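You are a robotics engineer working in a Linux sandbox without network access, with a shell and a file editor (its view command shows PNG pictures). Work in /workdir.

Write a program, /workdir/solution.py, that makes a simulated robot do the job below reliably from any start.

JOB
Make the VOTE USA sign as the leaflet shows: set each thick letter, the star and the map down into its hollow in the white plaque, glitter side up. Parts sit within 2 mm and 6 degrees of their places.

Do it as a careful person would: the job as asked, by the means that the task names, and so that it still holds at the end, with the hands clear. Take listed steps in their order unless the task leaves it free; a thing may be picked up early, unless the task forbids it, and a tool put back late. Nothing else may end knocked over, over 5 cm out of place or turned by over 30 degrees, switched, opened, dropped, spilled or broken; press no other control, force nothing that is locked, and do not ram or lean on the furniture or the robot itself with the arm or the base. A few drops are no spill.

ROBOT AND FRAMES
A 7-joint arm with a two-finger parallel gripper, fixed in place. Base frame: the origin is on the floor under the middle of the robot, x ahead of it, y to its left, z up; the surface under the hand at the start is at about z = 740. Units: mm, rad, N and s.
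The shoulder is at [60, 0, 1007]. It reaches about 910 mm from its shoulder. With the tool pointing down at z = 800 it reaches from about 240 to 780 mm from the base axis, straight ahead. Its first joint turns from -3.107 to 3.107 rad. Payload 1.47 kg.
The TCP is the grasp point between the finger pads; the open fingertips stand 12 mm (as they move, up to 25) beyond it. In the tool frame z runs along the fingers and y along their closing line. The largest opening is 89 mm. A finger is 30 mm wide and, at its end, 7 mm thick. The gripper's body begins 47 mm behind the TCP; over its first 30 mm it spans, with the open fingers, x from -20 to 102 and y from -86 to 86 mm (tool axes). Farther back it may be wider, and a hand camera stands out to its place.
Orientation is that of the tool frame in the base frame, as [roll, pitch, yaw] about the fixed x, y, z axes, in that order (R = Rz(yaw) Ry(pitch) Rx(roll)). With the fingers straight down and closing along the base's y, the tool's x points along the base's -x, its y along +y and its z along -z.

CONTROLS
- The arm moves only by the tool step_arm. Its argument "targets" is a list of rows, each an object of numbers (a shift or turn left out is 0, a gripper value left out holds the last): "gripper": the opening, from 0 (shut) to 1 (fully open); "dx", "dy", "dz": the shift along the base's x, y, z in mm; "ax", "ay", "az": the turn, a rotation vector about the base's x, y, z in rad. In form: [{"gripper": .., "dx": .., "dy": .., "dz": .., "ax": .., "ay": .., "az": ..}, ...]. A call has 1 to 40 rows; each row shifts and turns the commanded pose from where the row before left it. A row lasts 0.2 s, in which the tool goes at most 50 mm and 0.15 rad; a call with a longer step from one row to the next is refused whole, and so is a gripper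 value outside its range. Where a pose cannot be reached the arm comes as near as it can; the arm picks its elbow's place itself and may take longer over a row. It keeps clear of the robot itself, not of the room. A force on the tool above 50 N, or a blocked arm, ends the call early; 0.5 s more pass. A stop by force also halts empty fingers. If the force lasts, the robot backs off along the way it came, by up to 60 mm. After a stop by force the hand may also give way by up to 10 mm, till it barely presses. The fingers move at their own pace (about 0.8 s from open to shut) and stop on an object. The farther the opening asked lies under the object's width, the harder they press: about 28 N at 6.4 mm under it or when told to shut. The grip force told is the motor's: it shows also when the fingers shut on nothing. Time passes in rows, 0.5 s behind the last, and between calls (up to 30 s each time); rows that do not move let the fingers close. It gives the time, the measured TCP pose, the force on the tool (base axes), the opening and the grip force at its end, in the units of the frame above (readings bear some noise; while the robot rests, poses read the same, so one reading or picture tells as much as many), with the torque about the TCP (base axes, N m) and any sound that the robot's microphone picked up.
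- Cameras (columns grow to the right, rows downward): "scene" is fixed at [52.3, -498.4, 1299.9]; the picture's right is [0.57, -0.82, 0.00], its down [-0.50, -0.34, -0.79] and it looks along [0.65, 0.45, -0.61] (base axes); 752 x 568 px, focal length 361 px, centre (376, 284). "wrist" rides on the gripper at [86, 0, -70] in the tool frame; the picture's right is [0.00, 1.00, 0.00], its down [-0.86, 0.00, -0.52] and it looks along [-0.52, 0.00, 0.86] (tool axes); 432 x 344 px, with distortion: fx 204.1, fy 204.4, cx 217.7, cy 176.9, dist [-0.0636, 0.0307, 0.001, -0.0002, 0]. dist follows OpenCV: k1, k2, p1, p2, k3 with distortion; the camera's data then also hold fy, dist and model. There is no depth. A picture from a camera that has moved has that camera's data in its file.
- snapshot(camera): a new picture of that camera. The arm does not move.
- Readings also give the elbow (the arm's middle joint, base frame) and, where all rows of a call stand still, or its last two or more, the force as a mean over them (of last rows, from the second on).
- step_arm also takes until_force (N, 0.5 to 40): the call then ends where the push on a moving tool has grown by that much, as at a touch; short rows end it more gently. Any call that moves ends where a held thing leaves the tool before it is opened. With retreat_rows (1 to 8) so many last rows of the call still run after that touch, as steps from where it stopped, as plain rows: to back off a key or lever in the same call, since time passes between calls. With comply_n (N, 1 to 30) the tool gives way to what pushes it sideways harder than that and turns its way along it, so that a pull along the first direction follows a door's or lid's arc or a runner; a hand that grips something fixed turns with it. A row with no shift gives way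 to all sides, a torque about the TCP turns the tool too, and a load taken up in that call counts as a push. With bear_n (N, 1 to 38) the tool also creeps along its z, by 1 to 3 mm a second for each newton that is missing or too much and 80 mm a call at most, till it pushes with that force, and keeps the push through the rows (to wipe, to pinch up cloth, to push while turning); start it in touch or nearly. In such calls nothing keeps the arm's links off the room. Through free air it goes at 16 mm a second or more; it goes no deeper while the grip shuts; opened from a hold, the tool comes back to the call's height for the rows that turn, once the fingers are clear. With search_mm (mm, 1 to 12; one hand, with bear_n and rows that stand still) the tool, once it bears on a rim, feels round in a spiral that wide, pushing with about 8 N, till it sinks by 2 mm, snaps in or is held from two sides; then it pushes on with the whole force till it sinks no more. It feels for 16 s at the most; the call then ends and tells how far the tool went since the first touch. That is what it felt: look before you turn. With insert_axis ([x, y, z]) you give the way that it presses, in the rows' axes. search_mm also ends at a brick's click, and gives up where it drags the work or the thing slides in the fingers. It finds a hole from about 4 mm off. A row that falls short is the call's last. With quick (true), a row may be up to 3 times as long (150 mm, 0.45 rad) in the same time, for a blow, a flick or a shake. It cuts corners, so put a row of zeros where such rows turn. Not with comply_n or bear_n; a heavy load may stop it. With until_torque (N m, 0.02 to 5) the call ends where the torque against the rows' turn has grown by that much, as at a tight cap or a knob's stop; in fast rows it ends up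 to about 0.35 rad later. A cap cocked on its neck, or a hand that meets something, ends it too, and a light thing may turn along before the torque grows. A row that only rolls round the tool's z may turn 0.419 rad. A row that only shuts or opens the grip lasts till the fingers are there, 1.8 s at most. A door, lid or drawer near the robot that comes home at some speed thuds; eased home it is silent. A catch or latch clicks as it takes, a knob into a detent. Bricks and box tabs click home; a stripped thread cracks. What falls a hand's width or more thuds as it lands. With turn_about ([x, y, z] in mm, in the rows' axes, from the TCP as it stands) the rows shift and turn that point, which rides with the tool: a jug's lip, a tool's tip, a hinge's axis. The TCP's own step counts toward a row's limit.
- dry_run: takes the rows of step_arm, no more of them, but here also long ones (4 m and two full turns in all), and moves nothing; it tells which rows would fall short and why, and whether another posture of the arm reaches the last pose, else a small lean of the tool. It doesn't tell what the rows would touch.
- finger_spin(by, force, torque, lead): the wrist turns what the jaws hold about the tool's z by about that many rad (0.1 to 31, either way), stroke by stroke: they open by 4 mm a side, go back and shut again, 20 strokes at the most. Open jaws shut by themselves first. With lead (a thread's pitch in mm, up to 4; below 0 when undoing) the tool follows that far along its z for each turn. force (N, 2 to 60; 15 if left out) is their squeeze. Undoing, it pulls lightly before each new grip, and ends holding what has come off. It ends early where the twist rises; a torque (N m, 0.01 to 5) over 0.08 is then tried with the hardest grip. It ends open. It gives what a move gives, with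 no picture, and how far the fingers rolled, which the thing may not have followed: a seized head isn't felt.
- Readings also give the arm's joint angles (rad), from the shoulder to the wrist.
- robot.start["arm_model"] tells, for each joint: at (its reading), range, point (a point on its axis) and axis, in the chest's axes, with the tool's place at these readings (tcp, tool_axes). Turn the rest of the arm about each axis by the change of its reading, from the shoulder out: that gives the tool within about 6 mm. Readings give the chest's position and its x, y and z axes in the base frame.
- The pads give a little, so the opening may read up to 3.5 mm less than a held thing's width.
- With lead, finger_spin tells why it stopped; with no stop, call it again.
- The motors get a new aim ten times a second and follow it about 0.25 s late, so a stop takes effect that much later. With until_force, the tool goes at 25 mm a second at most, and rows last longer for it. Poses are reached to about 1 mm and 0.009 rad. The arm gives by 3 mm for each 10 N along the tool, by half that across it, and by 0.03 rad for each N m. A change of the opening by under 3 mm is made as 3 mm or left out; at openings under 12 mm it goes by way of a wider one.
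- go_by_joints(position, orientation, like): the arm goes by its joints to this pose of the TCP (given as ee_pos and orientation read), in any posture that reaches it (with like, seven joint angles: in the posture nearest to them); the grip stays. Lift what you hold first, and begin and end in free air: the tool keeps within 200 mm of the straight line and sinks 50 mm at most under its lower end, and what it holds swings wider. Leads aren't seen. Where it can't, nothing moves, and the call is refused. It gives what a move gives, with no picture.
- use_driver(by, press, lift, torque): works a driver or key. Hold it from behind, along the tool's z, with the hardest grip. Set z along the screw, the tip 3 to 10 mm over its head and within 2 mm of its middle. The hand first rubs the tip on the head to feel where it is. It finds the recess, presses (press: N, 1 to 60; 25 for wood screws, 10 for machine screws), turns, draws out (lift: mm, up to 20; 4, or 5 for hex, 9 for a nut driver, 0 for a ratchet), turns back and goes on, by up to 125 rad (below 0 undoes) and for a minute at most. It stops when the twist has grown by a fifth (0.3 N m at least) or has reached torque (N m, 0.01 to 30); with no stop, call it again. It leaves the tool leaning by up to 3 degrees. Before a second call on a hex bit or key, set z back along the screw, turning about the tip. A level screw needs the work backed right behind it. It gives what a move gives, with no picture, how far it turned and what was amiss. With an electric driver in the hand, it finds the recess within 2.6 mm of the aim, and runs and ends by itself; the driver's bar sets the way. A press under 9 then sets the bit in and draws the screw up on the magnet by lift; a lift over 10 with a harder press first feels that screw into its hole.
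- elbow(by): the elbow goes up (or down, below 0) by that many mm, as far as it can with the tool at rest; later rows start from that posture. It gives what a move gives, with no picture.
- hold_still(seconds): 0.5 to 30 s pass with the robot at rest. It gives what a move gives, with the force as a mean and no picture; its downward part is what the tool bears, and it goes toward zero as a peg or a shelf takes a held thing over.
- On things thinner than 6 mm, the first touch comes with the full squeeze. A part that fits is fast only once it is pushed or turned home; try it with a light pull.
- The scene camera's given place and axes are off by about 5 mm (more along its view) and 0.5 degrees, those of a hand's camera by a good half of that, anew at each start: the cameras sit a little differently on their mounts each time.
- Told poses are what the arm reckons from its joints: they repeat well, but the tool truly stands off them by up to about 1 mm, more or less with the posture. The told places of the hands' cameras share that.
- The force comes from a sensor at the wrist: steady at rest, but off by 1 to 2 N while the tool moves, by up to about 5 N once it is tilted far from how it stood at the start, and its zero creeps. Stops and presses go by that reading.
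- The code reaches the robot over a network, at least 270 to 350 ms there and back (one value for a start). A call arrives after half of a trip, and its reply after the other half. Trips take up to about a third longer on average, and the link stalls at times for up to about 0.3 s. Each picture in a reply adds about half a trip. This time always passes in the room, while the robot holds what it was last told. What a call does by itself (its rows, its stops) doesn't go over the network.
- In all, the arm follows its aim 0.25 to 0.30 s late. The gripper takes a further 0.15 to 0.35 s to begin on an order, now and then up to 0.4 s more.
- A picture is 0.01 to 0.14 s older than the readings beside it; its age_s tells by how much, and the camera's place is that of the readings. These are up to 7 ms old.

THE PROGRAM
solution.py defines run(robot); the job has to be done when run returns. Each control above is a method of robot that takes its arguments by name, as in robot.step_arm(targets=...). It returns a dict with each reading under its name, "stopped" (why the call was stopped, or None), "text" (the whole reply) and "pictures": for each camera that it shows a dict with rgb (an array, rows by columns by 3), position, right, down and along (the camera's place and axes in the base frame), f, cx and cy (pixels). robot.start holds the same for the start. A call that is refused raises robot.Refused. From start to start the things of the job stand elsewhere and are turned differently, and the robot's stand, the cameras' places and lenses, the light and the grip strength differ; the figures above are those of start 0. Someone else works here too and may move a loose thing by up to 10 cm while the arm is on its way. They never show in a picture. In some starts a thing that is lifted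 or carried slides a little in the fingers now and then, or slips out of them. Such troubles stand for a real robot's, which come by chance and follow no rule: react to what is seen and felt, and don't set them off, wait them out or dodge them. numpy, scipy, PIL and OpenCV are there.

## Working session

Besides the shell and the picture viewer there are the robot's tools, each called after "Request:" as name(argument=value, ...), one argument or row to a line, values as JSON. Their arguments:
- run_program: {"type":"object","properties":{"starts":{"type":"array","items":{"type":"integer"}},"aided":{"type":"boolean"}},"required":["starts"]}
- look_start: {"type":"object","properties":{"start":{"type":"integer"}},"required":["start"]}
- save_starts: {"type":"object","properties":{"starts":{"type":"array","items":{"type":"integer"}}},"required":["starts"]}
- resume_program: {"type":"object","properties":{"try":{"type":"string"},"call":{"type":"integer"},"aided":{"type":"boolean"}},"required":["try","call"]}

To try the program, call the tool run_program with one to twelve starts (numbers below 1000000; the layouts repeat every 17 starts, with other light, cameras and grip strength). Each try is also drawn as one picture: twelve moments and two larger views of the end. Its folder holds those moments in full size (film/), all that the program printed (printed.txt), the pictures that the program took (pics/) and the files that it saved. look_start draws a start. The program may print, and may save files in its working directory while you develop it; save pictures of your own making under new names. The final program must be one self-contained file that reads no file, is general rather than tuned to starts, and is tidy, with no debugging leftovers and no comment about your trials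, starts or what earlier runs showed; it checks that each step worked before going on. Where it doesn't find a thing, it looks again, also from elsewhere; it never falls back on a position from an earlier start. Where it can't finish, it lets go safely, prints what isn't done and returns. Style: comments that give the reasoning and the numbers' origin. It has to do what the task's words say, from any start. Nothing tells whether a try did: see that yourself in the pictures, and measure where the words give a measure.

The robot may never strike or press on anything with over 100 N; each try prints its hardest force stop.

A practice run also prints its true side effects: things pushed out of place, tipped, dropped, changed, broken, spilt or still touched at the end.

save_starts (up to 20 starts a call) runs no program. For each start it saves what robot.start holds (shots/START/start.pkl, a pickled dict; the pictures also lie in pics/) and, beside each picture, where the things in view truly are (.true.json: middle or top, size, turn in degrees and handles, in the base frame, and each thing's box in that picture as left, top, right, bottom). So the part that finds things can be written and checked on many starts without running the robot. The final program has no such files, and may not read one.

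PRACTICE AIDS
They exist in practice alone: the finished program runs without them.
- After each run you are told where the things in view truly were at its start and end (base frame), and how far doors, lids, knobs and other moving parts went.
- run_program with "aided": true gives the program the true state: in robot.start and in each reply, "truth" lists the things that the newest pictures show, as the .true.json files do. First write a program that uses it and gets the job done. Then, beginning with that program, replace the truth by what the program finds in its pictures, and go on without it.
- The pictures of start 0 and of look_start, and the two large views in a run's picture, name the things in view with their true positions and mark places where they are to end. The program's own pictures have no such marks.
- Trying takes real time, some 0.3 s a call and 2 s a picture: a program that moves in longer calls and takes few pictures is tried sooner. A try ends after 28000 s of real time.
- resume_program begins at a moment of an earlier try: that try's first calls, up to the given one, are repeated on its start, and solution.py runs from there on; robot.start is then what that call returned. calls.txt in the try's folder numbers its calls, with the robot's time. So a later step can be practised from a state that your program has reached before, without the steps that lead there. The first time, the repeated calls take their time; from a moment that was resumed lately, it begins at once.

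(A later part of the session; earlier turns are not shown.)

```bash
cd /workdir; ls; ls dev dev/src runs; wc -l dev/src/*; cat dev/build.sh; cat dev/src/00_head.py dev/src/10_kit.py
```

```text
__pycache__
dev
pics
runs
shots
solution.py
start0
dev:
a.png
av.pkl
b.png
build.sh
c.png
cal.pkl
data.py
e1.py
e2.py
e3.py
e4.py
e5.py
explib.py
hand.py
lib.py
parts1.py
parts2.py
plq.pkl
plq0.py
plq1.py
plq2.pkl
plq2.py
room.pkl
sc0.png
sc1.png
sc2.png
src
t1.py
t1b.py
t2.py
t3.py
t4.py
t5.py
t6.py
t7.py
t8.py
util.py
ws.png

dev/src:
00_head.py
10_kit.py
20_view.py
30_plaque.py
40_room.py
50_parts.py
60_plan.py
70_arm.py
80_job.py
99_debug.py

runs:
002_start12
003_start12
004_start12
005_start29
005_start46
005_start63
006_start7
007_start46
008_start0
008_start1
008_start2
008_start3
008_start4
008_start5
008_start6
008_start7
008_start8
009_start10
009_start11
009_start12
009_start13
009_start14
009_start15
009_start16
009_start9
010_start12
   18 dev/src/00_head.py
  171 dev/src/10_kit.py
  202 dev/src/20_view.py
   36 dev/src/30_plaque.py
  101 dev/src/40_room.py
   38 dev/src/50_parts.py
  212 dev/src/60_plan.py
   86 dev/src/70_arm.py
  370 dev/src/80_job.py
   38 dev/src/99_debug.py
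 1272 total
cd /workdir/dev; if [ "$1" = final ]; then cat src/[0-8]*.py > ../solution.py; else cat src/*.py > ../solution.py; fi; python3 -m py_compile ../solution.py
"""Make the VOTE USA sign: set nine thick parts into their hollows in the white plaque.

The wrist camera is first calibrated on the plaque itself, and the table, the walls and the
standing leaflet are measured, because the hand has to work close to all of them. Then, in the
leaflet's order, each part is found, gripped upright across its height, carried low to its
hollow, set down by touch and checked by eye. A part that cannot be gripped that way where it
lies is first brought to a roomy spot. Units are mm, rad and N; poses on the table are
[x, y, yaw] in the base frame.
"""
import collections
import functools
import itertools

import cv2
import numpy as np
from scipy import ndimage
from scipy.spatial.transform import Rotation


# ---------------------------------------------------------------- plane geometry


def wrap(angle):
    return (angle + np.pi) % (2 * np.pi) - np.pi


def unit(angle):
    return np.stack([np.cos(angle), np.sin(angle)], -1)


def turned(points, angle):
    """Points turned about z; a third coordinate is kept."""
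    out = np.array(points, float)
    c, s = np.cos(angle), np.sin(angle)
    out[..., :2] = out[..., :2] @ np.array([[c, s], [-s, c]])
    return out


def placed(points, pose):
    """Points of a thing's own frame in the frame in which it has this pose."""
    out = turned(points, pose[2])
    out[..., :2] += pose[:2]
    return out


def local(points, pose):
    """The reverse of placed."""
    out = np.array(points, float)
    out[..., :2] -= pose[:2]
    return turned(out, -pose[2])


def compose(pose, inner):
    return np.r_[placed(inner[:2], pose), pose[2] + inner[2]]


def relative(pose, frame):
    return np.r_[local(pose[:2], frame), wrap(pose[2] - frame[2])]


def at_height(points, z):
    points = np.asarray(points, float)
    return np.concatenate([points, np.full(points.shape[:-1] + (1,), z)], -1)


def arc(centre, radius, start, end, count=24):
    return np.asarray(centre) + radius * unit(np.radians(np.linspace(start, end, count)))


def polygon(text):
    return np.array([pair.split(",") for pair in text.split()], float)


def mirrored(text):
    """A polygon that is symmetric about x = 0, from its right half."""
    half = polygon(text)
    return np.vstack([half, half[::-1] * [-1, 1]])


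def trace(loop, step):
    """Evenly spaced points on a closed loop, with the normals that point out of it."""
    ring = np.vstack([loop, loop[:1]])
    if np.sum(ring[:-1, 0] * ring[1:, 1] - ring[:-1, 1] * ring[1:, 0]) < 0:
        ring = ring[::-1]
    run = np.r_[0, np.cumsum(np.linalg.norm(np.diff(ring, axis=0), axis=1))]

    def point(s):
        return np.stack([np.interp(s % run[-1], run, ring[:, i]) for i in (0, 1)], 1)

    s = np.arange(0, run[-1], step)
    ahead = point(s + 0.7) - point(s - 0.7)
    ahead /= np.linalg.norm(ahead, axis=1, keepdims=True)
    return point(s), np.stack([ahead[:, 1], -ahead[:, 0]], 1)


class Shape:
    """A flat outline with holes, in its own frame."""

    def __init__(self, outer, holes=()):
        self.outer, self.holes = outer, list(holes)
        self.radius = np.linalg.norm(outer, axis=1).max()

    def edge(self, step):
        """Points on all its edges, with the normals that point away from the material."""
        loops = [trace(loop, step) for loop in [self.outer] + self.holes]
        return (np.vstack([points for points, _ in loops]),
                np.vstack([loops[0][1]] + [-normals for _, normals in loops[1:]]))

    @functools.cache
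    def distances(self):
        """A picture, at 1 mm, of the distance to the outer outline; zero inside."""
        return ndimage.distance_transform_edt(np.pad(Shape(self.outer).stencil(0, 1), 80) < 0.3)

    def distance(self, points, pose):
        """How far points are from the shape, as seen from above; good up to 80 mm."""
        image = self.distances()
        at = local(points[..., :2], pose) + len(image) // 2
        return ndimage.map_coordinates(image, [at[..., 1], at[..., 0]], order=1, cval=80)

    @functools.cache
    def stencil(self, yaw, res):
        """The filled shape as a square picture about its origin, rows along y."""
        size, fine = 2 * int(self.radius / res + 2) + 1, 4
        image = np.zeros((size * fine, size * fine), np.uint8)
        loops = [(turned(loop, yaw) / res + size / 2) * fine - 0.5
                 for loop in [self.outer] + self.holes]
        cv2.fillPoly(image, [np.round(loop * 16).astype(np.int32) for loop in loops], 255, shift=4)
        return cv2.resize(image, (size, size), interpolation=cv2.INTER_AREA) / np.float32(255)


# ---------------------------------------------------------------- the kit
# All outlines were traced from calibrated close-up pictures of the plaque and the parts. A part's
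# origin is the middle of its bounding box, with x to the right and y up as the sign is read.

PART_HEIGHT = 16.0
PLAQUE_HEIGHT = 18.0
HOLLOW_DEPTH = 6.0
CLEARANCE = 0.76  # between a part and the wall of its hollow


class Part(Shape):
    def __init__(self, name, home, outer, holes=(), symmetry=1, gold=True):
        super().__init__(outer, holes)
        self.name, self.gold = name, gold
        self.home = np.r_[home, 0.0]  # its place in the plaque's frame
        self.symmetry = symmetry  # how many turns of it look and fit alike
        points, normals = trace(outer, 0.5)
        self.hollow = placed(points + CLEARANCE * normals, self.home)


# The leaflet's steps: first VOTE, then USA, then the star and the map.
PARTS = [
    Part("V", (-98.15, 32.05), mirrored("0.6,-5.5 1.3,-4.3 9.7,19.9 19.8,19.9 4.8,-20")),
    Part("O", (-47.1, 31.85), arc((0, 0), 21.4, 0, 355, 72), [arc((0, 0), 12.1, 0, 350, 36)], 24),
    Part("T", (1.97, 32.04), mirrored("17.1,20 17.1,10.9 5.6,10.9 4.7,10 4.7,-20")),
    Part("E", (43.78, 32.12), polygon(
        "-13.9,20 -13.9,-20 13.9,-20 13.9,-11.5 -4.4,-11.5 -4.4,-4.2 12.1,-4.2 12.1,4 -4.4,4 "
        "-4.4,11.4 13.9,11.4 13.9,20")),
    Part("U", (-96.12, -32.16), mirrored(
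        "1.3,-10.8 3.6,-10.2 5.6,-9.1 6.8,-7.7 7.4,-5.4 7.4,20 16.5,20 16.5,-6.1 15.8,-9.5 "
        "14.4,-12.9 11.7,-16.1 9.3,-17.7 5.2,-19.3 1.6,-20.1")),
    Part("S", (-53.05, -32.12), polygon(
        "-8.6,19.4 -12.9,16.5 -14.6,14.4 -16.3,11 -16.1,6.1 -14.8,3.3 -11.5,-0.2 -9.6,-1.4 "
        "-5.8,-3.4 1.4,-4.5 4.2,-5.4 6.5,-6.9 7.1,-8.4 6.2,-10.2 4.6,-11.1 2.7,-11.6 -1.9,-11.6 "
        "-4.8,-11.1 -7.6,-9.2 -8.8,-6.9 -16.7,-9.1 -15.8,-13 -14.2,-15.3 -11.6,-17.6 -8.8,-19 "
        "-5.3,-20 0.4,-20.6 3.9,-20.5 9.5,-18.9 12.6,-16.8 14.5,-14.3 16.3,-9.9 16.2,-6.3 14,-2.2 "
        "11.2,0.4 9,2 6,3.2 -4.2,5.7 -6.6,7.3 -7.2,9 -5.8,10.8 -4.1,11.6 -0.9,11.8 3,11.6 6.6,10.4 "
        "8.8,7.1 16.8,9.3 16,12.7 14,15.6 11.6,17.7 8.8,19.2 2.8,20.5 -3.3,20.6"), symmetry=2),
    Part("A", (-4.1, -32.08), mirrored("5,20 22.8,-20 12.6,-20 9.4,-12.2 8.2,-11.2"),
         [polygon("0,9.6 -5.5,-3.05 5.5,-3.05")]),
    # The star alone has its origin elsewhere, at its centre of symmetry.
    Part("star", (95.0, 29.88), np.vstack(
        [turned(polygon("0.8,23.1 0,23.6 -0.8,23.1 -6.7,9.25"), k * 2 * np.pi / 5) for k in range(5)]),
        symmetry=5, gold=False),
    Part("map", (75.95, -31.97), polygon(
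        "34.6,19.2 33,23.2 32,24 29.7,22.1 28.7,17.3 24.6,14.9 23.5,13 21.5,11.5 20.4,9.1 19.1,8.5 "
        "18,9.1 17.4,11 15.4,13.9 12.1,15.3 7.7,15.9 4.6,17.4 -0.8,17.7 -12.4,17 -23.5,17.5 "
        "-28.1,18.7 -32.9,17.6 -33.5,16.8 -34.8,4.5 -32.9,-3 -30.8,-7.3 -26.6,-11.6 -19.9,-14.8 "
        "-16.5,-15.2 -12,-15.1 -7.8,-18.7 -4.7,-19 -2.6,-20.4 -1.5,-22.7 -0.4,-23.5 2.3,-23.9 "
        "3.4,-20.7 4.9,-19.1 7.6,-17.7 10.8,-17.9 14.2,-15.5 19,-14.9 20.3,-15.6 23.9,-21.4 "
        "25.9,-21.5 27.1,-20.7 26.9,-17 24.8,-12.8 24.4,-10.3 25.8,-7.4 29.8,-2.3 29.4,1.6 30,3.9 "
        "30,7.2 33.4,10.8 33.1,14"), gold=False),
]

# 260 x 134 mm, with corners of 9 mm radius.
PLAQUE_RIM = np.vstack([arc((x * 121, y * 58), 9, 90 * k, 90 * k + 90, 8)
                        for k, (x, y) in enumerate([(1, 1), (-1, 1), (-1, -1), (1, -1)])])
PLAQUE = Shape(PLAQUE_RIM, [part.hollow for part in PARTS])
```

```bash
cd /workdir; cat dev/src/20_view.py dev/src/30_plaque.py
```

```text
# ---------------------------------------------------------------- the hand's shape (tool frame)

FINGER_WIDTH = 30.0
FINGER_END = 7.0  # thickness of a finger's last 13 mm; above that it is twice as thick
FULL_OPENING = 88.9


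def fingertip(opening):
    """How far the fingertips stand beyond the TCP: they swing on links 55 mm long."""
    sideways = 35.5 - (FULL_OPENING - opening) / 2
    return 12.0 + np.sqrt(55.0 ** 2 - sideways ** 2) - 42.0


def corners(xs, ys, zs):
    return np.array(list(itertools.product(xs, ys, zs)), float)


def finger_blocks(opening):
    """Convex blocks that cover both fingers and their links, as measured in pictures."""
    inner, tip, half = opening / 2, fingertip(opening), FINGER_WIDTH / 2
    blocks = [corners((-half, half), (inner, inner + FINGER_END), (tip, tip - 38)),
              corners((-half, half), (inner, inner + 2 * FINGER_END), (tip - 12, tip - 45)),
              np.vstack([corners((-19, 19), (inner + 2, inner + 19), (tip - 38,)),
                         corners((-19, 19), (8, inner + 50), (-52,))])]
    return blocks + [block * [1, -1, 1] for block in blocks]


# ---------------------------------------------------------------- pictures


class View:
    """One picture and the camera that took it.

    mount corrects the told camera pose: a shift (mm) and a turn (in 1/200 rad, so that both act
    alike at working distance) in the camera's own axes. hand is the tool's position, rotation and
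    opening, for blanking out the fingers.
    """

    def __init__(self, picture, mount=np.zeros(6), hand=None):
        self.rgb = np.asarray(picture["rgb"], np.float32)
        self.told = np.asarray(picture["position"], float)
        self.told_axes = np.array([picture["right"], picture["down"], picture["along"]], float).T
        self.focal = np.array([picture["f"], picture.get("fy", picture["f"])], float)
        # The told centre counts from the picture's corner, array indices from a pixel's middle.
        self.centre = np.array([picture["cx"], picture["cy"]], float) - 0.5
        self.dist = picture.get("dist", np.zeros(5))
        self.hand = hand
        self.set_mount(mount)

    def pose(self, mount):
        return (self.told + self.told_axes @ mount[:3],
                self.told_axes @ Rotation.from_rotvec(mount[3:] / 200).as_matrix())

    def set_mount(self, mount):
        self.position, self.axes = self.pose(mount)
        blind = np.zeros(self.rgb.shape[:2], np.uint8)
        if self.hand:
            position, rotation, opening = self.hand
            for block in finger_blocks(opening):
                pixels = self.project(block @ rotation.T + position, limit=np.inf)
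                cv2.fillConvexPoly(blind, cv2.convexHull(np.round(pixels).astype(np.int32)), 1)
            blind[-16:] = 1  # the gripper's body
            margin = 5 if mount.any() else 25  # before calibration the fingers' place is vague
            blind = cv2.dilate(blind, np.ones((margin, margin), np.uint8))
        self.clear = np.pad(1 - blind[2:-2, 2:-2], 2).astype(np.float32)

    def project(self, points, mount=None, limit=3.0):
        """Pixels of base-frame points; those behind or far beside the camera get -1000."""
        position, axes = (self.position, self.axes) if mount is None else self.pose(mount)
        q = (points - position) @ axes
        depth = np.maximum(q[..., 2], 1.0)
        x, y = q[..., 0] / depth, q[..., 1] / depth
        outside = (q[..., 2] < 1) | (x * x + y * y > limit)
        r2 = np.minimum(x * x + y * y, 3.0)
        k1, k2, p1, p2, k3 = self.dist
        gain = 1 + r2 * (k1 + r2 * (k2 + r2 * k3))
        bent = np.stack([x * gain + 2 * p1 * x * y + p2 * (r2 + 2 * x * x),
                         y * gain + 2 * p2 * x * y + p1 * (r2 + 2 * y * y)], -1)
        return np.where(outside[..., None], -1000.0, bent * self.focal + self.centre)

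    def sees(self, pixels):
        return cv2.remap(self.clear, np.float32(pixels), None, cv2.INTER_NEAREST) > 0.5

    def whiteness(self):
        """High on white only: hollows, parts and the table each lack at least one colour."""
        return np.log(self.rgb.min(axis=2) + 20)

    def light(self):
        """Linear red, 1 on white. The lens blurs linear light, so edges lie true only in that."""
        return (self.rgb[..., 0] / max(np.percentile(self.rgb[..., 0], 97), 1)) ** 2


def sample(image, pixels):
    return cv2.remap(image, np.float32(pixels), None, cv2.INTER_CUBIC,
                     borderMode=cv2.BORDER_REPLICATE)


class Grid:
    """A level square of base-frame points on which pictures are laid out as seen from above."""

    def __init__(self, centre, half, res, z):
        steps = np.arange(-int(half / res), int(half / res) + 1) * res
        self.xy = np.stack(np.meshgrid(centre[0] + steps, centre[1] + steps), -1)
        self.points = at_height(self.xy, z)
        self.res = res

    def rises(self, view, image, floor, blur=1.0):
        """Which way the image rises at each point, and where the view sees the grid at all.

        The vectors have length 1 on a clear edge and fade where the step is under floor, so that
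        neither the light nor a glare decides how well a shape matches.
        """
        pixels = view.project(self.points)
        seen = ndimage.binary_erosion(view.sees(pixels), iterations=2)
        flat = cv2.GaussianBlur(sample(image, pixels), (0, 0), blur)
        slope = np.stack(np.gradient(flat)[::-1], -1) * (2.5 * blur)  # a sharp step's height
        size = np.sqrt(np.sum(slope ** 2, -1, keepdims=True) + floor ** 2)
        return slope / size * seen[..., None], seen

    def match(self, rises, shape, yaws):
        """For each point, the best yaw of a shape that is higher inside, and its score up to 1.

        The score is the mean rise across the outline. By the divergence theorem that equals a sum
        over the shape's area, which makes it a single correlation per yaw.
        """
        source = -np.float32(np.gradient(rises[..., 0], axis=1) + np.gradient(rises[..., 1], axis=0))
        length = len(shape.edge(self.res)[0])
        best = np.full(source.shape, -1, np.float32)
        best_yaw = np.zeros(source.shape)
        for yaw in yaws:
            score = cv2.filter2D(source, -1, shape.stencil(yaw, self.res) / length,
                                 borderType=cv2.BORDER_CONSTANT)
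            best_yaw[score > best] = yaw
            best = np.maximum(best, score)
        return best, best_yaw

    def peak(self, score, yaw):
        at = np.unravel_index(np.argmax(score), score.shape)
        return np.r_[self.xy[at], yaw[at]], float(score[at])


def find_steps(view, image, draw, points, normals, reach):
    """Look across an outline, up to reach pixels, for the steepest fall along its normals.

    draw turns outline points into pixels. Gives the pixels found, the normals in the picture,
    the height of each step, and which points could be seen.
    """
    at = draw(points)
    along = draw(points + 0.1 * normals[:, ::-1] * [1, -1]) - at
    across = along[:, ::-1] * [1, -1] / (np.linalg.norm(along, axis=1, keepdims=True) + 1e-9)
    across *= np.sign(np.sum(across * (draw(points + 0.1 * normals) - at), 1, keepdims=True))
    offsets = np.arange(-reach - 1, reach + 1.01, 0.25)
    pixels = at[:, None] + offsets[:, None] * across[:, None]
    profile = sample(image, pixels)
    fall = profile[:, :-8] - profile[:, 8:]  # over two pixels
    rows, k = np.arange(len(at)), np.argmax(fall, 1)
    inner = np.clip(k, 1, fall.shape[1] - 2)
    before, top, after = (fall[rows, inner + i] for i in (-1, 0, 1))
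    offset = offsets[inner + 4] + 0.125 * (before - after) / np.minimum(before - 2 * top + after, -1e-6)
    return at + offset[:, None] * across, across, top * (k == inner), view.sees(pixels).all(1)


def fit_outline(shots, draw, guess, freedom, reaches, floor):
    """Fit the parameters of draw(view, points, parameters) to the edges in several pictures.

    shots lists (view, image, points, normals). freedom tells how far each parameter may stray from
    the guess at the cost of one pixel's error; steps under floor are ignored. Gives the
    parameters and, for each shot, the number of points seen and of those that lie on an edge.
    """
    # One more parameter takes up the pixels by which blur and glow swell a bright thing.
    prior, stiffness = np.r_[guess, 0.0], 1 / np.r_[freedom, 0.3] ** 2
    x = prior.copy()
    for reach in reaches:
        marks = []
        for view, image, points, normals in shots:
            found, across, step, seen = find_steps(
                view, image, lambda p: draw(view, p, x[:-1]), points, normals, reach)
            good = seen & (step > floor)
            marks.append((view, points[good], found[good], across[good], seen.sum()))

        def misses(y):
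            return [np.sum((draw(view, points, y[:-1]) - found) * across, 1) + y[-1]
                    for view, points, found, across, _ in marks]

        miss = np.concatenate(misses(x))
        slopes = np.stack([np.concatenate(misses(x + 1e-3 * nudge)) - miss
                           for nudge in np.eye(len(x))], 1) / 1e-3
        change = np.zeros(len(x))
        for _ in range(6):  # Gauss-Newton with Cauchy weights, which let wrong edges fade
            weighted = slopes.T / (1 + ((miss + slopes @ change) * 5 / reach) ** 2)
            change = -np.linalg.solve(weighted @ slopes + np.diag(stiffness),
                                      weighted @ miss + stiffness * (x - prior))
        x = x + change
    counts = [(mark[4], np.sum(abs(miss) < 0.8)) for mark, miss in zip(marks, misses(x))]
    return x[:-1], np.array(counts)


def draw_level(view, points, x):
    """For a level outline with the parameters x, y, yaw, height and perhaps the camera's mount."""
    return view.project(at_height(placed(points, x), x[3]), x[4:] if len(x) > 4 else None)


# ---------------------------------------------------------------- the plaque

WHITE_STEP = 0.1  # the least step that counts as an edge of something white


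def spot_plaque(view, centre, half, top):
    """The plaque's rough pose within half of centre, and how well it matches."""
    grid = Grid(centre, half + PLAQUE.radius, 2.5, top)
    rises, _ = grid.rises(view, view.whiteness(), 3 * WHITE_STEP)
    return grid.peak(*grid.match(rises, PLAQUE, np.radians(np.arange(0, 360, 3))))


def plaque_edge(empty):
    """The rim and the hollows of these parts."""
    return Shape(PLAQUE_RIM, [part.hollow for part in empty]).edge(2.5)


def fit_plaque(views, pose, top, empty=PARTS, reaches=(6, 3, 2, 2)):
    """The plaque's exact pose and height, and the counts of fit_outline."""
    shots = [(view, view.light(), *plaque_edge(empty)) for view in views]
    x, counts = fit_outline(shots, draw_level, np.r_[pose, top], [50, 50, 1, 1], reaches, WHITE_STEP)
    return x[:3], x[3], counts.sum(0)


def calibrate(views, pose, top, mount, reaches):
    """Fit the plaque and the wrist camera's mount together.

    Views at different yaws tell the camera's offset from the tool's axis, tilted ones its height.
    Gives the plaque's pose and height, the mount, and each view's share of matching edge.
    """
    shots = [(view, view.light(), *plaque_edge(PARTS)) for view in views]
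    freedom = [100, 100, 1, 0.01] + [2] * 3 + [0.3] * 3
    x, counts = fit_outline(shots, draw_level, np.r_[pose, top, mount], freedom, reaches, WHITE_STEP)
    return x[:3], x[3], x[4:], counts[:, 1] / np.maximum(counts[:, 0], 1)
```

```bash
cd /workdir; cat dev/src/40_room.py dev/src/50_parts.py dev/src/60_plan.py
```

```text
# ---------------------------------------------------------------- the room
# Things are told in the table's frame: its origin is the front right corner, u runs to the right
# along the front edge and v to the back.

SHOULDER = np.array([60.0, 0.0, 1007.0])
TABLE_DEPTH = 500.0
WALL_GAP = 20.0  # between the table's end and the side wall
LEAFLET_SIZE = (420.0, 297.0)  # an A3 sheet ...
LEAFLET_LEAN = np.radians(27)  # ... on a stand that leans back


def line_votes(views, centre, plaque, z):
    """Points of the table's plane, away from the plaque, and the edges seen there as complex numbers
    of twice their angle. An edge in the plane falls on the same points in all views; others smear."""
    grid = Grid(centre, 750, 3, z)
    votes, count = 0, 0.5
    for view in views:
        for colour in range(3):
            rises, seen = grid.rises(view, np.log(view.rgb[..., colour] + 20), 0.08)
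            votes = votes + (rises[..., 0] + 1j * rises[..., 1]) ** 2
            count = count + seen
    votes = votes / count
    keep = (abs(votes) > 0.3) & (abs(local(grid.xy, plaque)) > PLAQUE_RIM.max(0) + 25).any(-1)
    return grid.xy[keep], votes[keep]


def best_line(xy, votes, angle, low, high):
    """The longest table edge with this normal between two offsets: its offset and its length.

    The normal points onto the table, which is bare, so other edges just beyond count against it.
    """
    agree = abs(wrap(np.angle(votes) - 2 * angle)) < 0.3
    bins = np.arange(low, max(high, low + 1) + 21)
    length, busy = (ndimage.gaussian_filter1d(np.histogram(chosen @ unit(angle), bins)[0] * 9.0, 2.5)
                    for chosen in (xy[agree], xy))  # each point stands for 9 mm2
    length = length[:-20] - 0.5 * busy[20:]
    return bins[np.argmax(length)] + 0.5, length.max()


def find_front(views, plaque, z):
    """The table's front edge, the longest line between the robot and the plaque, as a frame whose
    origin is abreast of the plaque; None if there is no such line."""
    xy, votes = line_votes(views, plaque, plaque, z)

    def line(yaw):
        back = unit(yaw + np.pi / 2)
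        return best_line(xy, votes, yaw + np.pi / 2, max(SHOULDER[:2] @ back, plaque[:2] @ back - 450),
                         plaque[:2] @ back - 20)

    yaw = np.arctan2(*(plaque[:2] - SHOULDER[:2])[::-1]) - np.pi / 2
    for spread, step in ((75, 0.5), (0.6, 0.1)):
        yaw = max(yaw + np.radians(np.arange(-spread, spread, step)), key=lambda a: line(a)[1])
    offset, length = line(yaw)
    return np.r_[turned([plaque[:2] @ unit(yaw), offset], yaw), yaw] if length > 250 else None


def find_end(views, front, plaque, z):
    """The table's frame, from the longest crosswise line right of the plaque; or None."""
    xy, votes = line_votes(views, placed([300, 200], front), plaque, z)
    depth = local(xy, front)[:, 1]
    on_table = (depth > 0) & (depth < 300)
    left = front[2] + np.pi
    origin, nearest = front[:2] @ unit(left), np.min(placed(PLAQUE_RIM, plaque) @ unit(left))
    offset, length = best_line(xy[on_table], votes[on_table], left, origin - 900, nearest - 25)
    return compose(front, [origin - offset, 0, 0]) if length > 80 else None


def leaning(points):
    """Points of the leaflet's face in the frame of the middle of its bottom edge."""
    up = points[..., 1]
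    return np.stack([points[..., 0], up * np.sin(LEAFLET_LEAN), up * np.cos(LEAFLET_LEAN)], -1)


def find_leaflet(views, table, z):
    """The pose of the leaflet's bottom edge, from where its white face is outlined; or None."""
    width, height = LEAFLET_SIZE
    face = np.array([[-width / 2, 0], [width / 2, 0], [width / 2, height], [-width / 2, height]])
    points, normals = trace(face, 25)
    lower = points[:, 1] < height / 2  # higher up it stands against the pale wall
    points, normals = points[lower], normals[lower]
    probes = leaning(np.stack([points - 5 * normals, points + 5 * normals])) + [0, 0, z]
    spots = placed(corners(np.arange(-750, -200, 5), np.arange(150, 420, 5), [0]), table)
    best, best_score = None, 0.25
    for yaw in table[2] + np.radians(np.arange(-6, 6.1, 2)):
        inside, outside = turned(probes, yaw)[:, None] + spots[:, None]
        total, count = 0, 20
        for view in views:
            image, a, b = view.whiteness(), view.project(inside), view.project(outside)
            seen = view.sees(a) & view.sees(b)
            total = total + np.sum(np.tanh((sample(image, a) - sample(image, b)) / 0.3) * seen, 1)
            count = count + seen.sum(1)
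        score = total / count
        if score.max() > best_score:
            best, best_score = np.r_[spots[np.argmax(score), :2], yaw], score.max()
    if best is None:
        return None
    shots = [(view, view.light(), points, normals) for view in views]
    return fit_outline(shots, lambda view, p, x: view.project(placed(leaning(p), x) + [0, 0, z]),
                       best, [5, 5, 0.03], (4, 2), WHITE_STEP)[0]


# ---------------------------------------------------------------- seeing parts

PART_STEP = 0.06  # the least step in part_contrast that counts as an edge

Sighting = collections.namedtuple("Sighting", "pose top share")


def part_contrast(view, gold):
    """An image that is high on a part's top. Ratios of colours take out the camera's colour cast.

    The star and the map are hardly more coloured than the table; they stand out by being brighter
    than their own sides and the shade round their feet.
    """
    r, g, b = np.log(view.rgb + 20).transpose(2, 0, 1)
    return r + g / 2 - b if gold else 2 * r - g


def match_parts(view, parts, centre, half, top, res):
    """For each part the grid, scores and yaws of Grid.match round this centre."""
    grid = Grid(centre, half + 40, res, top)
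    rises = {gold: grid.rises(view, part_contrast(view, gold), 0.1)[0] for gold in (True, False)}
    near = np.linalg.norm(grid.xy - centre[:2], axis=-1) <= half
    matches = {}
    for part in parts:
        score, yaw = grid.match(rises[part.gold], part, np.radians(np.arange(0, 360 / part.symmetry, 6)))
        matches[part] = score * near, yaw
    return grid, matches


def fit_part(views, part, pose, top, play=0.01, reaches=(4, 2, 1.5)):
    """Fit a part's top face. Its height may change by about play per pixel of error."""
    points, normals = part.edge(1.0)
    shots = [(view, part_contrast(view, part.gold), points, normals) for view in views]
    turn = 0.001 if part.name == "O" else 1
    x, counts = fit_outline(shots, draw_level, np.r_[pose, top], [20, 20, turn, play], reaches, PART_STEP)
    return Sighting(x[:3], x[3], np.min(counts[:, 1] / np.maximum(counts[:, 0], len(points) / 2)))


# ---------------------------------------------------------------- where the hand can go
# A tool pose is [x, y, z, yaw, tilt]. Yaw is the direction in which the camera stands out; tilt
# swings the fingers towards that side, so that their closing line always stays level.

MARGIN = 10.0  # kept between the hand and the walls or the leaflet
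HOVER = 70.0  # TCP over the table on the way: a carried part clears seated ones by 10 mm
WRIST_TURN = 2.65  # of the last joint's 3.05 rad; nearer its stop the arm swings the elbow down
WRIST_REACH = 638.0  # shoulder to wrist, of 649 mm with the arm stretched


def tool_axes(poses):
    """Rotation matrices of tool poses."""
    ahead, up = at_height(unit(poses[..., 3]), 0), np.array([0.0, 0.0, 1.0])
    c, s = np.cos(poses[..., 4:5]), np.sin(poses[..., 4:5])
    x, z = c * ahead + s * up, s * ahead - c * up
    return np.stack([x, np.cross(z, x), z], -1)


def to_base(poses, points):
    """Tool-frame points in the base frame, for each of the poses."""
    return poses[..., None, :3] + points @ np.swapaxes(tool_axes(poses), -1, -2)


def bearing(poses):
    return np.arctan2(poses[..., 1] - SHOULDER[1], poses[..., 0] - SHOULDER[0])


def unwound(poses):
    """The same poses with the yaw that the wrist reaches without passing its stop."""
    poses = np.array(poses, float)
    poses[..., 3] = bearing(poses) + wrap(poses[..., 3] - bearing(poses))
    return poses


def wrist_point(poses):
    """The wrist lies 247 mm behind the TCP and 76 mm off the tool's axis, towards the shoulder."""
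    axis = tool_axes(poses)[..., 2]
    flange = poses[..., :3] - 247 * axis
    outward = at_height(unit(bearing(flange)), 0)
    outward = outward - axis * np.sum(outward * axis, -1, keepdims=True)
    return flange - 76 * outward / np.linalg.norm(outward, axis=-1, keepdims=True)


def reachable(poses, slack=0.0):
    stretch = np.linalg.norm(wrist_point(poses) - SHOULDER, axis=-1)
    turn = abs(poses[..., 3] - bearing(poses)) + 0.8 * abs(poses[..., 4])
    return (stretch < WRIST_REACH + 6 * slack) & (stretch > 170) & (turn < WRIST_TURN + 0.15 * slack)


def hand_balls(opening):
    """Balls (x, y, z, radius) that cover the hand in the tool frame; first the fingers' four."""
    fingers = [(0, side * (opening / 2 + 5), z, 17) for side in (1, -1) for z in (8, -20)]
    knuckles = [(0, side * (opening / 2 + 27), -50, 21) for side in (1, -1)]
    body = [(0, side * y, z, r) for side in (1, -1) for y, z, r in ((26, -72, 30), (18, -120, 38))]
    box = [(-38, 0, -85, 22), (-38, 0, -108, 22)]
    camera = [(86, 0, -78, 23), (55, 0, -95, 22)]
    flange = [(0, 42, -160, 16), (0, -42, -160, 16), (0, 0, -170, 44), (0, 0, -215, 48), (0, 0, -260, 52)]
    return np.array(fingers + knuckles + body + box + camera + flange, float)


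class Room:
    """The table's frame and height, and the leaflet's pose (None if there is none)."""

    def __init__(self, table, z, leaflet):
        self.table, self.z, self.leaflet = table, z, leaflet

    def inset(self, xy):
        """How far points lie inside the table's edges."""
        u, v = np.moveaxis(local(xy, self.table), -1, 0)
        return np.minimum(-u, np.minimum(v, TABLE_DEPTH - v))

    def gap(self, points):
        """A lower bound of the distance to the walls and the leaflet."""
        u, v, _ = np.moveaxis(local(points, self.table), -1, 0)
        door_frame = np.hypot(np.maximum(-u, 0), np.maximum(v + 20, 0))  # stands proud of the wall
        gap = np.minimum(np.minimum(WALL_GAP - u, TABLE_DEPTH - v), door_frame)
        if self.leaflet is None:
            return gap
        # A wedge without an end on the left, where the next job's leaflet stands in the same row.
        u, v, z = np.moveaxis(local(points, self.leaflet) - [0, 0, self.z], -1, 0)
        before = z * np.sin(LEAFLET_LEAN) - v * np.cos(LEAFLET_LEAN)
        beside = u - LEAFLET_SIZE[0] / 2
        above = z - LEAFLET_SIZE[1] * np.cos(LEAFLET_LEAN)
        return np.minimum(gap, np.hypot(np.maximum(beside, 0), np.maximum(np.maximum(before, above), 0)))

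    def clearance(self, poses, opening):
        """The least gap round the hand and wrist. All but the fingers also stay over the work."""
        balls = hand_balls(opening)
        centres = to_base(poses, balls[:, :3])
        gaps = self.gap(centres) - balls[:, 3]
        over = centres[..., 4:, 2] - balls[4:, 3] - (self.z + PLAQUE_HEIGHT)
        return np.minimum(np.minimum(gaps.min(-1), over.min(-1)), self.gap(wrist_point(poses)) - 80)

    def route(self, start, goal, opening, carrying):
        """Poses to go through from start to goal, or None.

        If the straight way is blocked, the hand slides to a roomy spot, turns there and slides on.
        A carried part stays low and over the table, so that a slip does no harm.
        """
        least = min(MARGIN, self.clearance(np.array([start, goal]), opening).min()) - 2

        def free(a, b):
            count = int(np.max(abs(b - a) / [8, 8, 8, 0.06, 0.06])) + 2
            poses = np.linspace(a, b, count)[1:]
            return reachable(poses, 1).all() and self.clearance(poses, opening).min() > least

        if free(start, goal):
            return [goal]
        level = max(start[2], goal[2])
        heights = [level] if carrying else [level, level + 90, max(level, self.z + 310)]
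        spots = placed(corners(np.arange(-940, -50, 40), np.arange(50, 400, 40), heights), self.table)
        way = np.linalg.norm(spots - start[:3], axis=1) + np.linalg.norm(spots - goal[:3], axis=1)
        spots = spots[np.argsort(way)]
        for share in ((0.5, 0.5), (0, 1)):
            turns = [start[3:] + part * (goal[3:] - start[3:]) for part in share]
            first, second = (np.c_[spots, np.tile(turn, (len(spots), 1))] for turn in turns)
            roomy = np.minimum(self.clearance(first, opening), self.clearance(second, opening)) > least
            for a, b in zip(first[roomy], second[roomy]):
                if free(start, a) and free(b, goal) and free(a, b):
                    return [a, goal] if share[0] == share[1] else [a, b, goal]
        return None

    def viewpoints(self, target, height, camera, yaw_now):
        """Tool poses at this height over the table that look down on a point, the best first.

        camera is the camera's place in the tool frame.
        """
        aside = np.vstack([[0, 0]] + [r * unit(np.arange(8) * np.pi / 4) for r in (0.2, 0.4, 0.6)])
        poses = np.array([(*offset, self.z + height, yaw, tilt) for offset in aside
                          for yaw in np.radians(np.arange(0, 360, 15)) for tilt in (0, 0.25, 0.5, 0.7)])
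        axes, slant = tool_axes(poses), np.linalg.norm(poses[:, :2], axis=1)
        eye = axes @ camera
        sight = np.c_[-poses[:, :2], -np.ones(len(poses))]
        poses[:, :2] = target[:2] + poses[:, :2] * (poses[:, 2:3] + eye[:, 2:] - target[2]) - eye[:, :2]
        poses = unwound(poses)
        # The camera looks 0.54 rad inwards; its picture is clear from 0.15 to 0.65 rad.
        x, y, z = np.einsum("ni,nij->jn", sight, axes)
        inwards = np.arctan2(-x, z)
        gap = self.clearance(poses, FULL_OPENING)
        good = reachable(poses) & (gap > MARGIN) & (inwards > 0.15) & (inwards < 0.65) & (abs(y) < 0.45 * z)
        cost = 6 * slant + 1.5 * poses[:, 4] + 0.4 * abs(poses[:, 3] - yaw_now) + 10 / np.maximum(gap, 1)
        return poses[good][np.argsort(cost[good])]


# ---------------------------------------------------------------- grips

SLACK = 5.0  # between a pad and the part on the way down
SETTING_TIPS = 7.5  # fingertips over a part's underside: they end 1.5 mm over the plaque
SHIFTING_TIPS = 3.5  # the same for a part that is only moved on the table
SETTING_TILTS = (0.0, 0.2, -0.2)  # up to 0.2 rad the pads still bear on their full width
SHIFTING_TILTS = (0.0, 0.2, -0.2, 0.35, -0.35, 0.5, 0.62, 0.75, 0.87)

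# tool: the tool's pose in the part's frame, with z from the part's underside. firmness: by how many
# mm the two pads' contacts overlap along the pads; below zero only friction keeps the part from turning.
Grip = collections.namedtuple("Grip", "tool width firmness")


def pad_span(tilt, tip, depth):
    """Middle (from the TCP, along the yaw) and half length of a level cut through a pad, depth
    above its lowest corner."""
    if tilt == 0:
        return 0.0, FINGER_WIDTH / 2
    side, slope = np.sign(tilt), np.tan(abs(tilt))
    corner = tip * np.sin(tilt) - side * FINGER_WIDTH / 2 * np.cos(tilt)
    back, on = depth * slope, min(depth / slope, FINGER_WIDTH / np.cos(tilt) - depth * slope)
    return corner + side * (on - back) / 2, (on + back) / 2


@functools.cache
def grips_of(part, tilts, tips):
    """All ways in which the flat pads hold this part without wedging it out."""
    outline, normals = trace(part.outer, 0.4)
    grips = []
    for yaw in np.radians(np.arange(0, 360, 6)):
        (along, across), facing = turned(outline, -yaw).T, turned(normals, -yaw)[:, 1]
        for tilt, shift in itertools.product(tilts, (0, -4, 4, -8, 8)):
            depth = PART_HEIGHT - tips - 2.5
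            under = abs(along - shift) <= pad_span(tilt, 0, depth)[1]
            high, low = across[under].max(), across[under].min()
            one, other = under & (across > high - 0.4), under & (across < low + 0.4)
            firmness = min(along[one].max() - along[other].min(), along[other].max() - along[one].min())
            if min(facing[one].max(), -facing[other].min()) < 0.94 or firmness < -4:
                continue
            tip = fingertip(high - low)
            xy = turned([shift - pad_span(tilt, tip, depth)[0], (high + low) / 2], yaw)
            z = tips + tip * np.cos(tilt) + FINGER_WIDTH / 2 * abs(np.sin(tilt))
            grips.append((*xy, z, yaw, tilt, high - low, min(firmness, 8) - 0.25 * abs(shift)))
    grips = np.array(grips)
    return Grip(grips[:, :5], grips[:, 5], grips[:, 6])


def tool_for(tool, pose, underside):
    """Base-frame tool poses from tool poses in the frame of a part."""
    poses = placed(tool, pose)
    poses[..., 2] += underside
    poses[..., 3] += pose[2]
    return unwound(poses)


def finger_gap(poses, openings, things):
    """The least level distance from the fingers to the things (shape, pose, top) that reach up to them."""
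    rim = [(x, y, z) for x in np.linspace(-15, 15, 7) for y, z in ((0, 0), (7, 0), (14, -12), (0, -12), (14, -24))]
    points = np.array(rim) + np.stack([0 * openings, openings / 2, fingertip(openings)], -1)[:, None]
    points = to_base(poses, np.concatenate([points, points * [1, -1, 1]], 1))
    gap = np.full(len(poses), 80.0)
    for shape, pose, top in things:
        near = np.linalg.norm(poses[:, :2] - pose[:2], axis=1) < shape.radius + 90
        distance = np.where(points[near, :, 2] < top + 1, shape.distance(points[near], pose), 80)
        gap[near] = np.minimum(gap[near], distance.min(1))
    return gap
```

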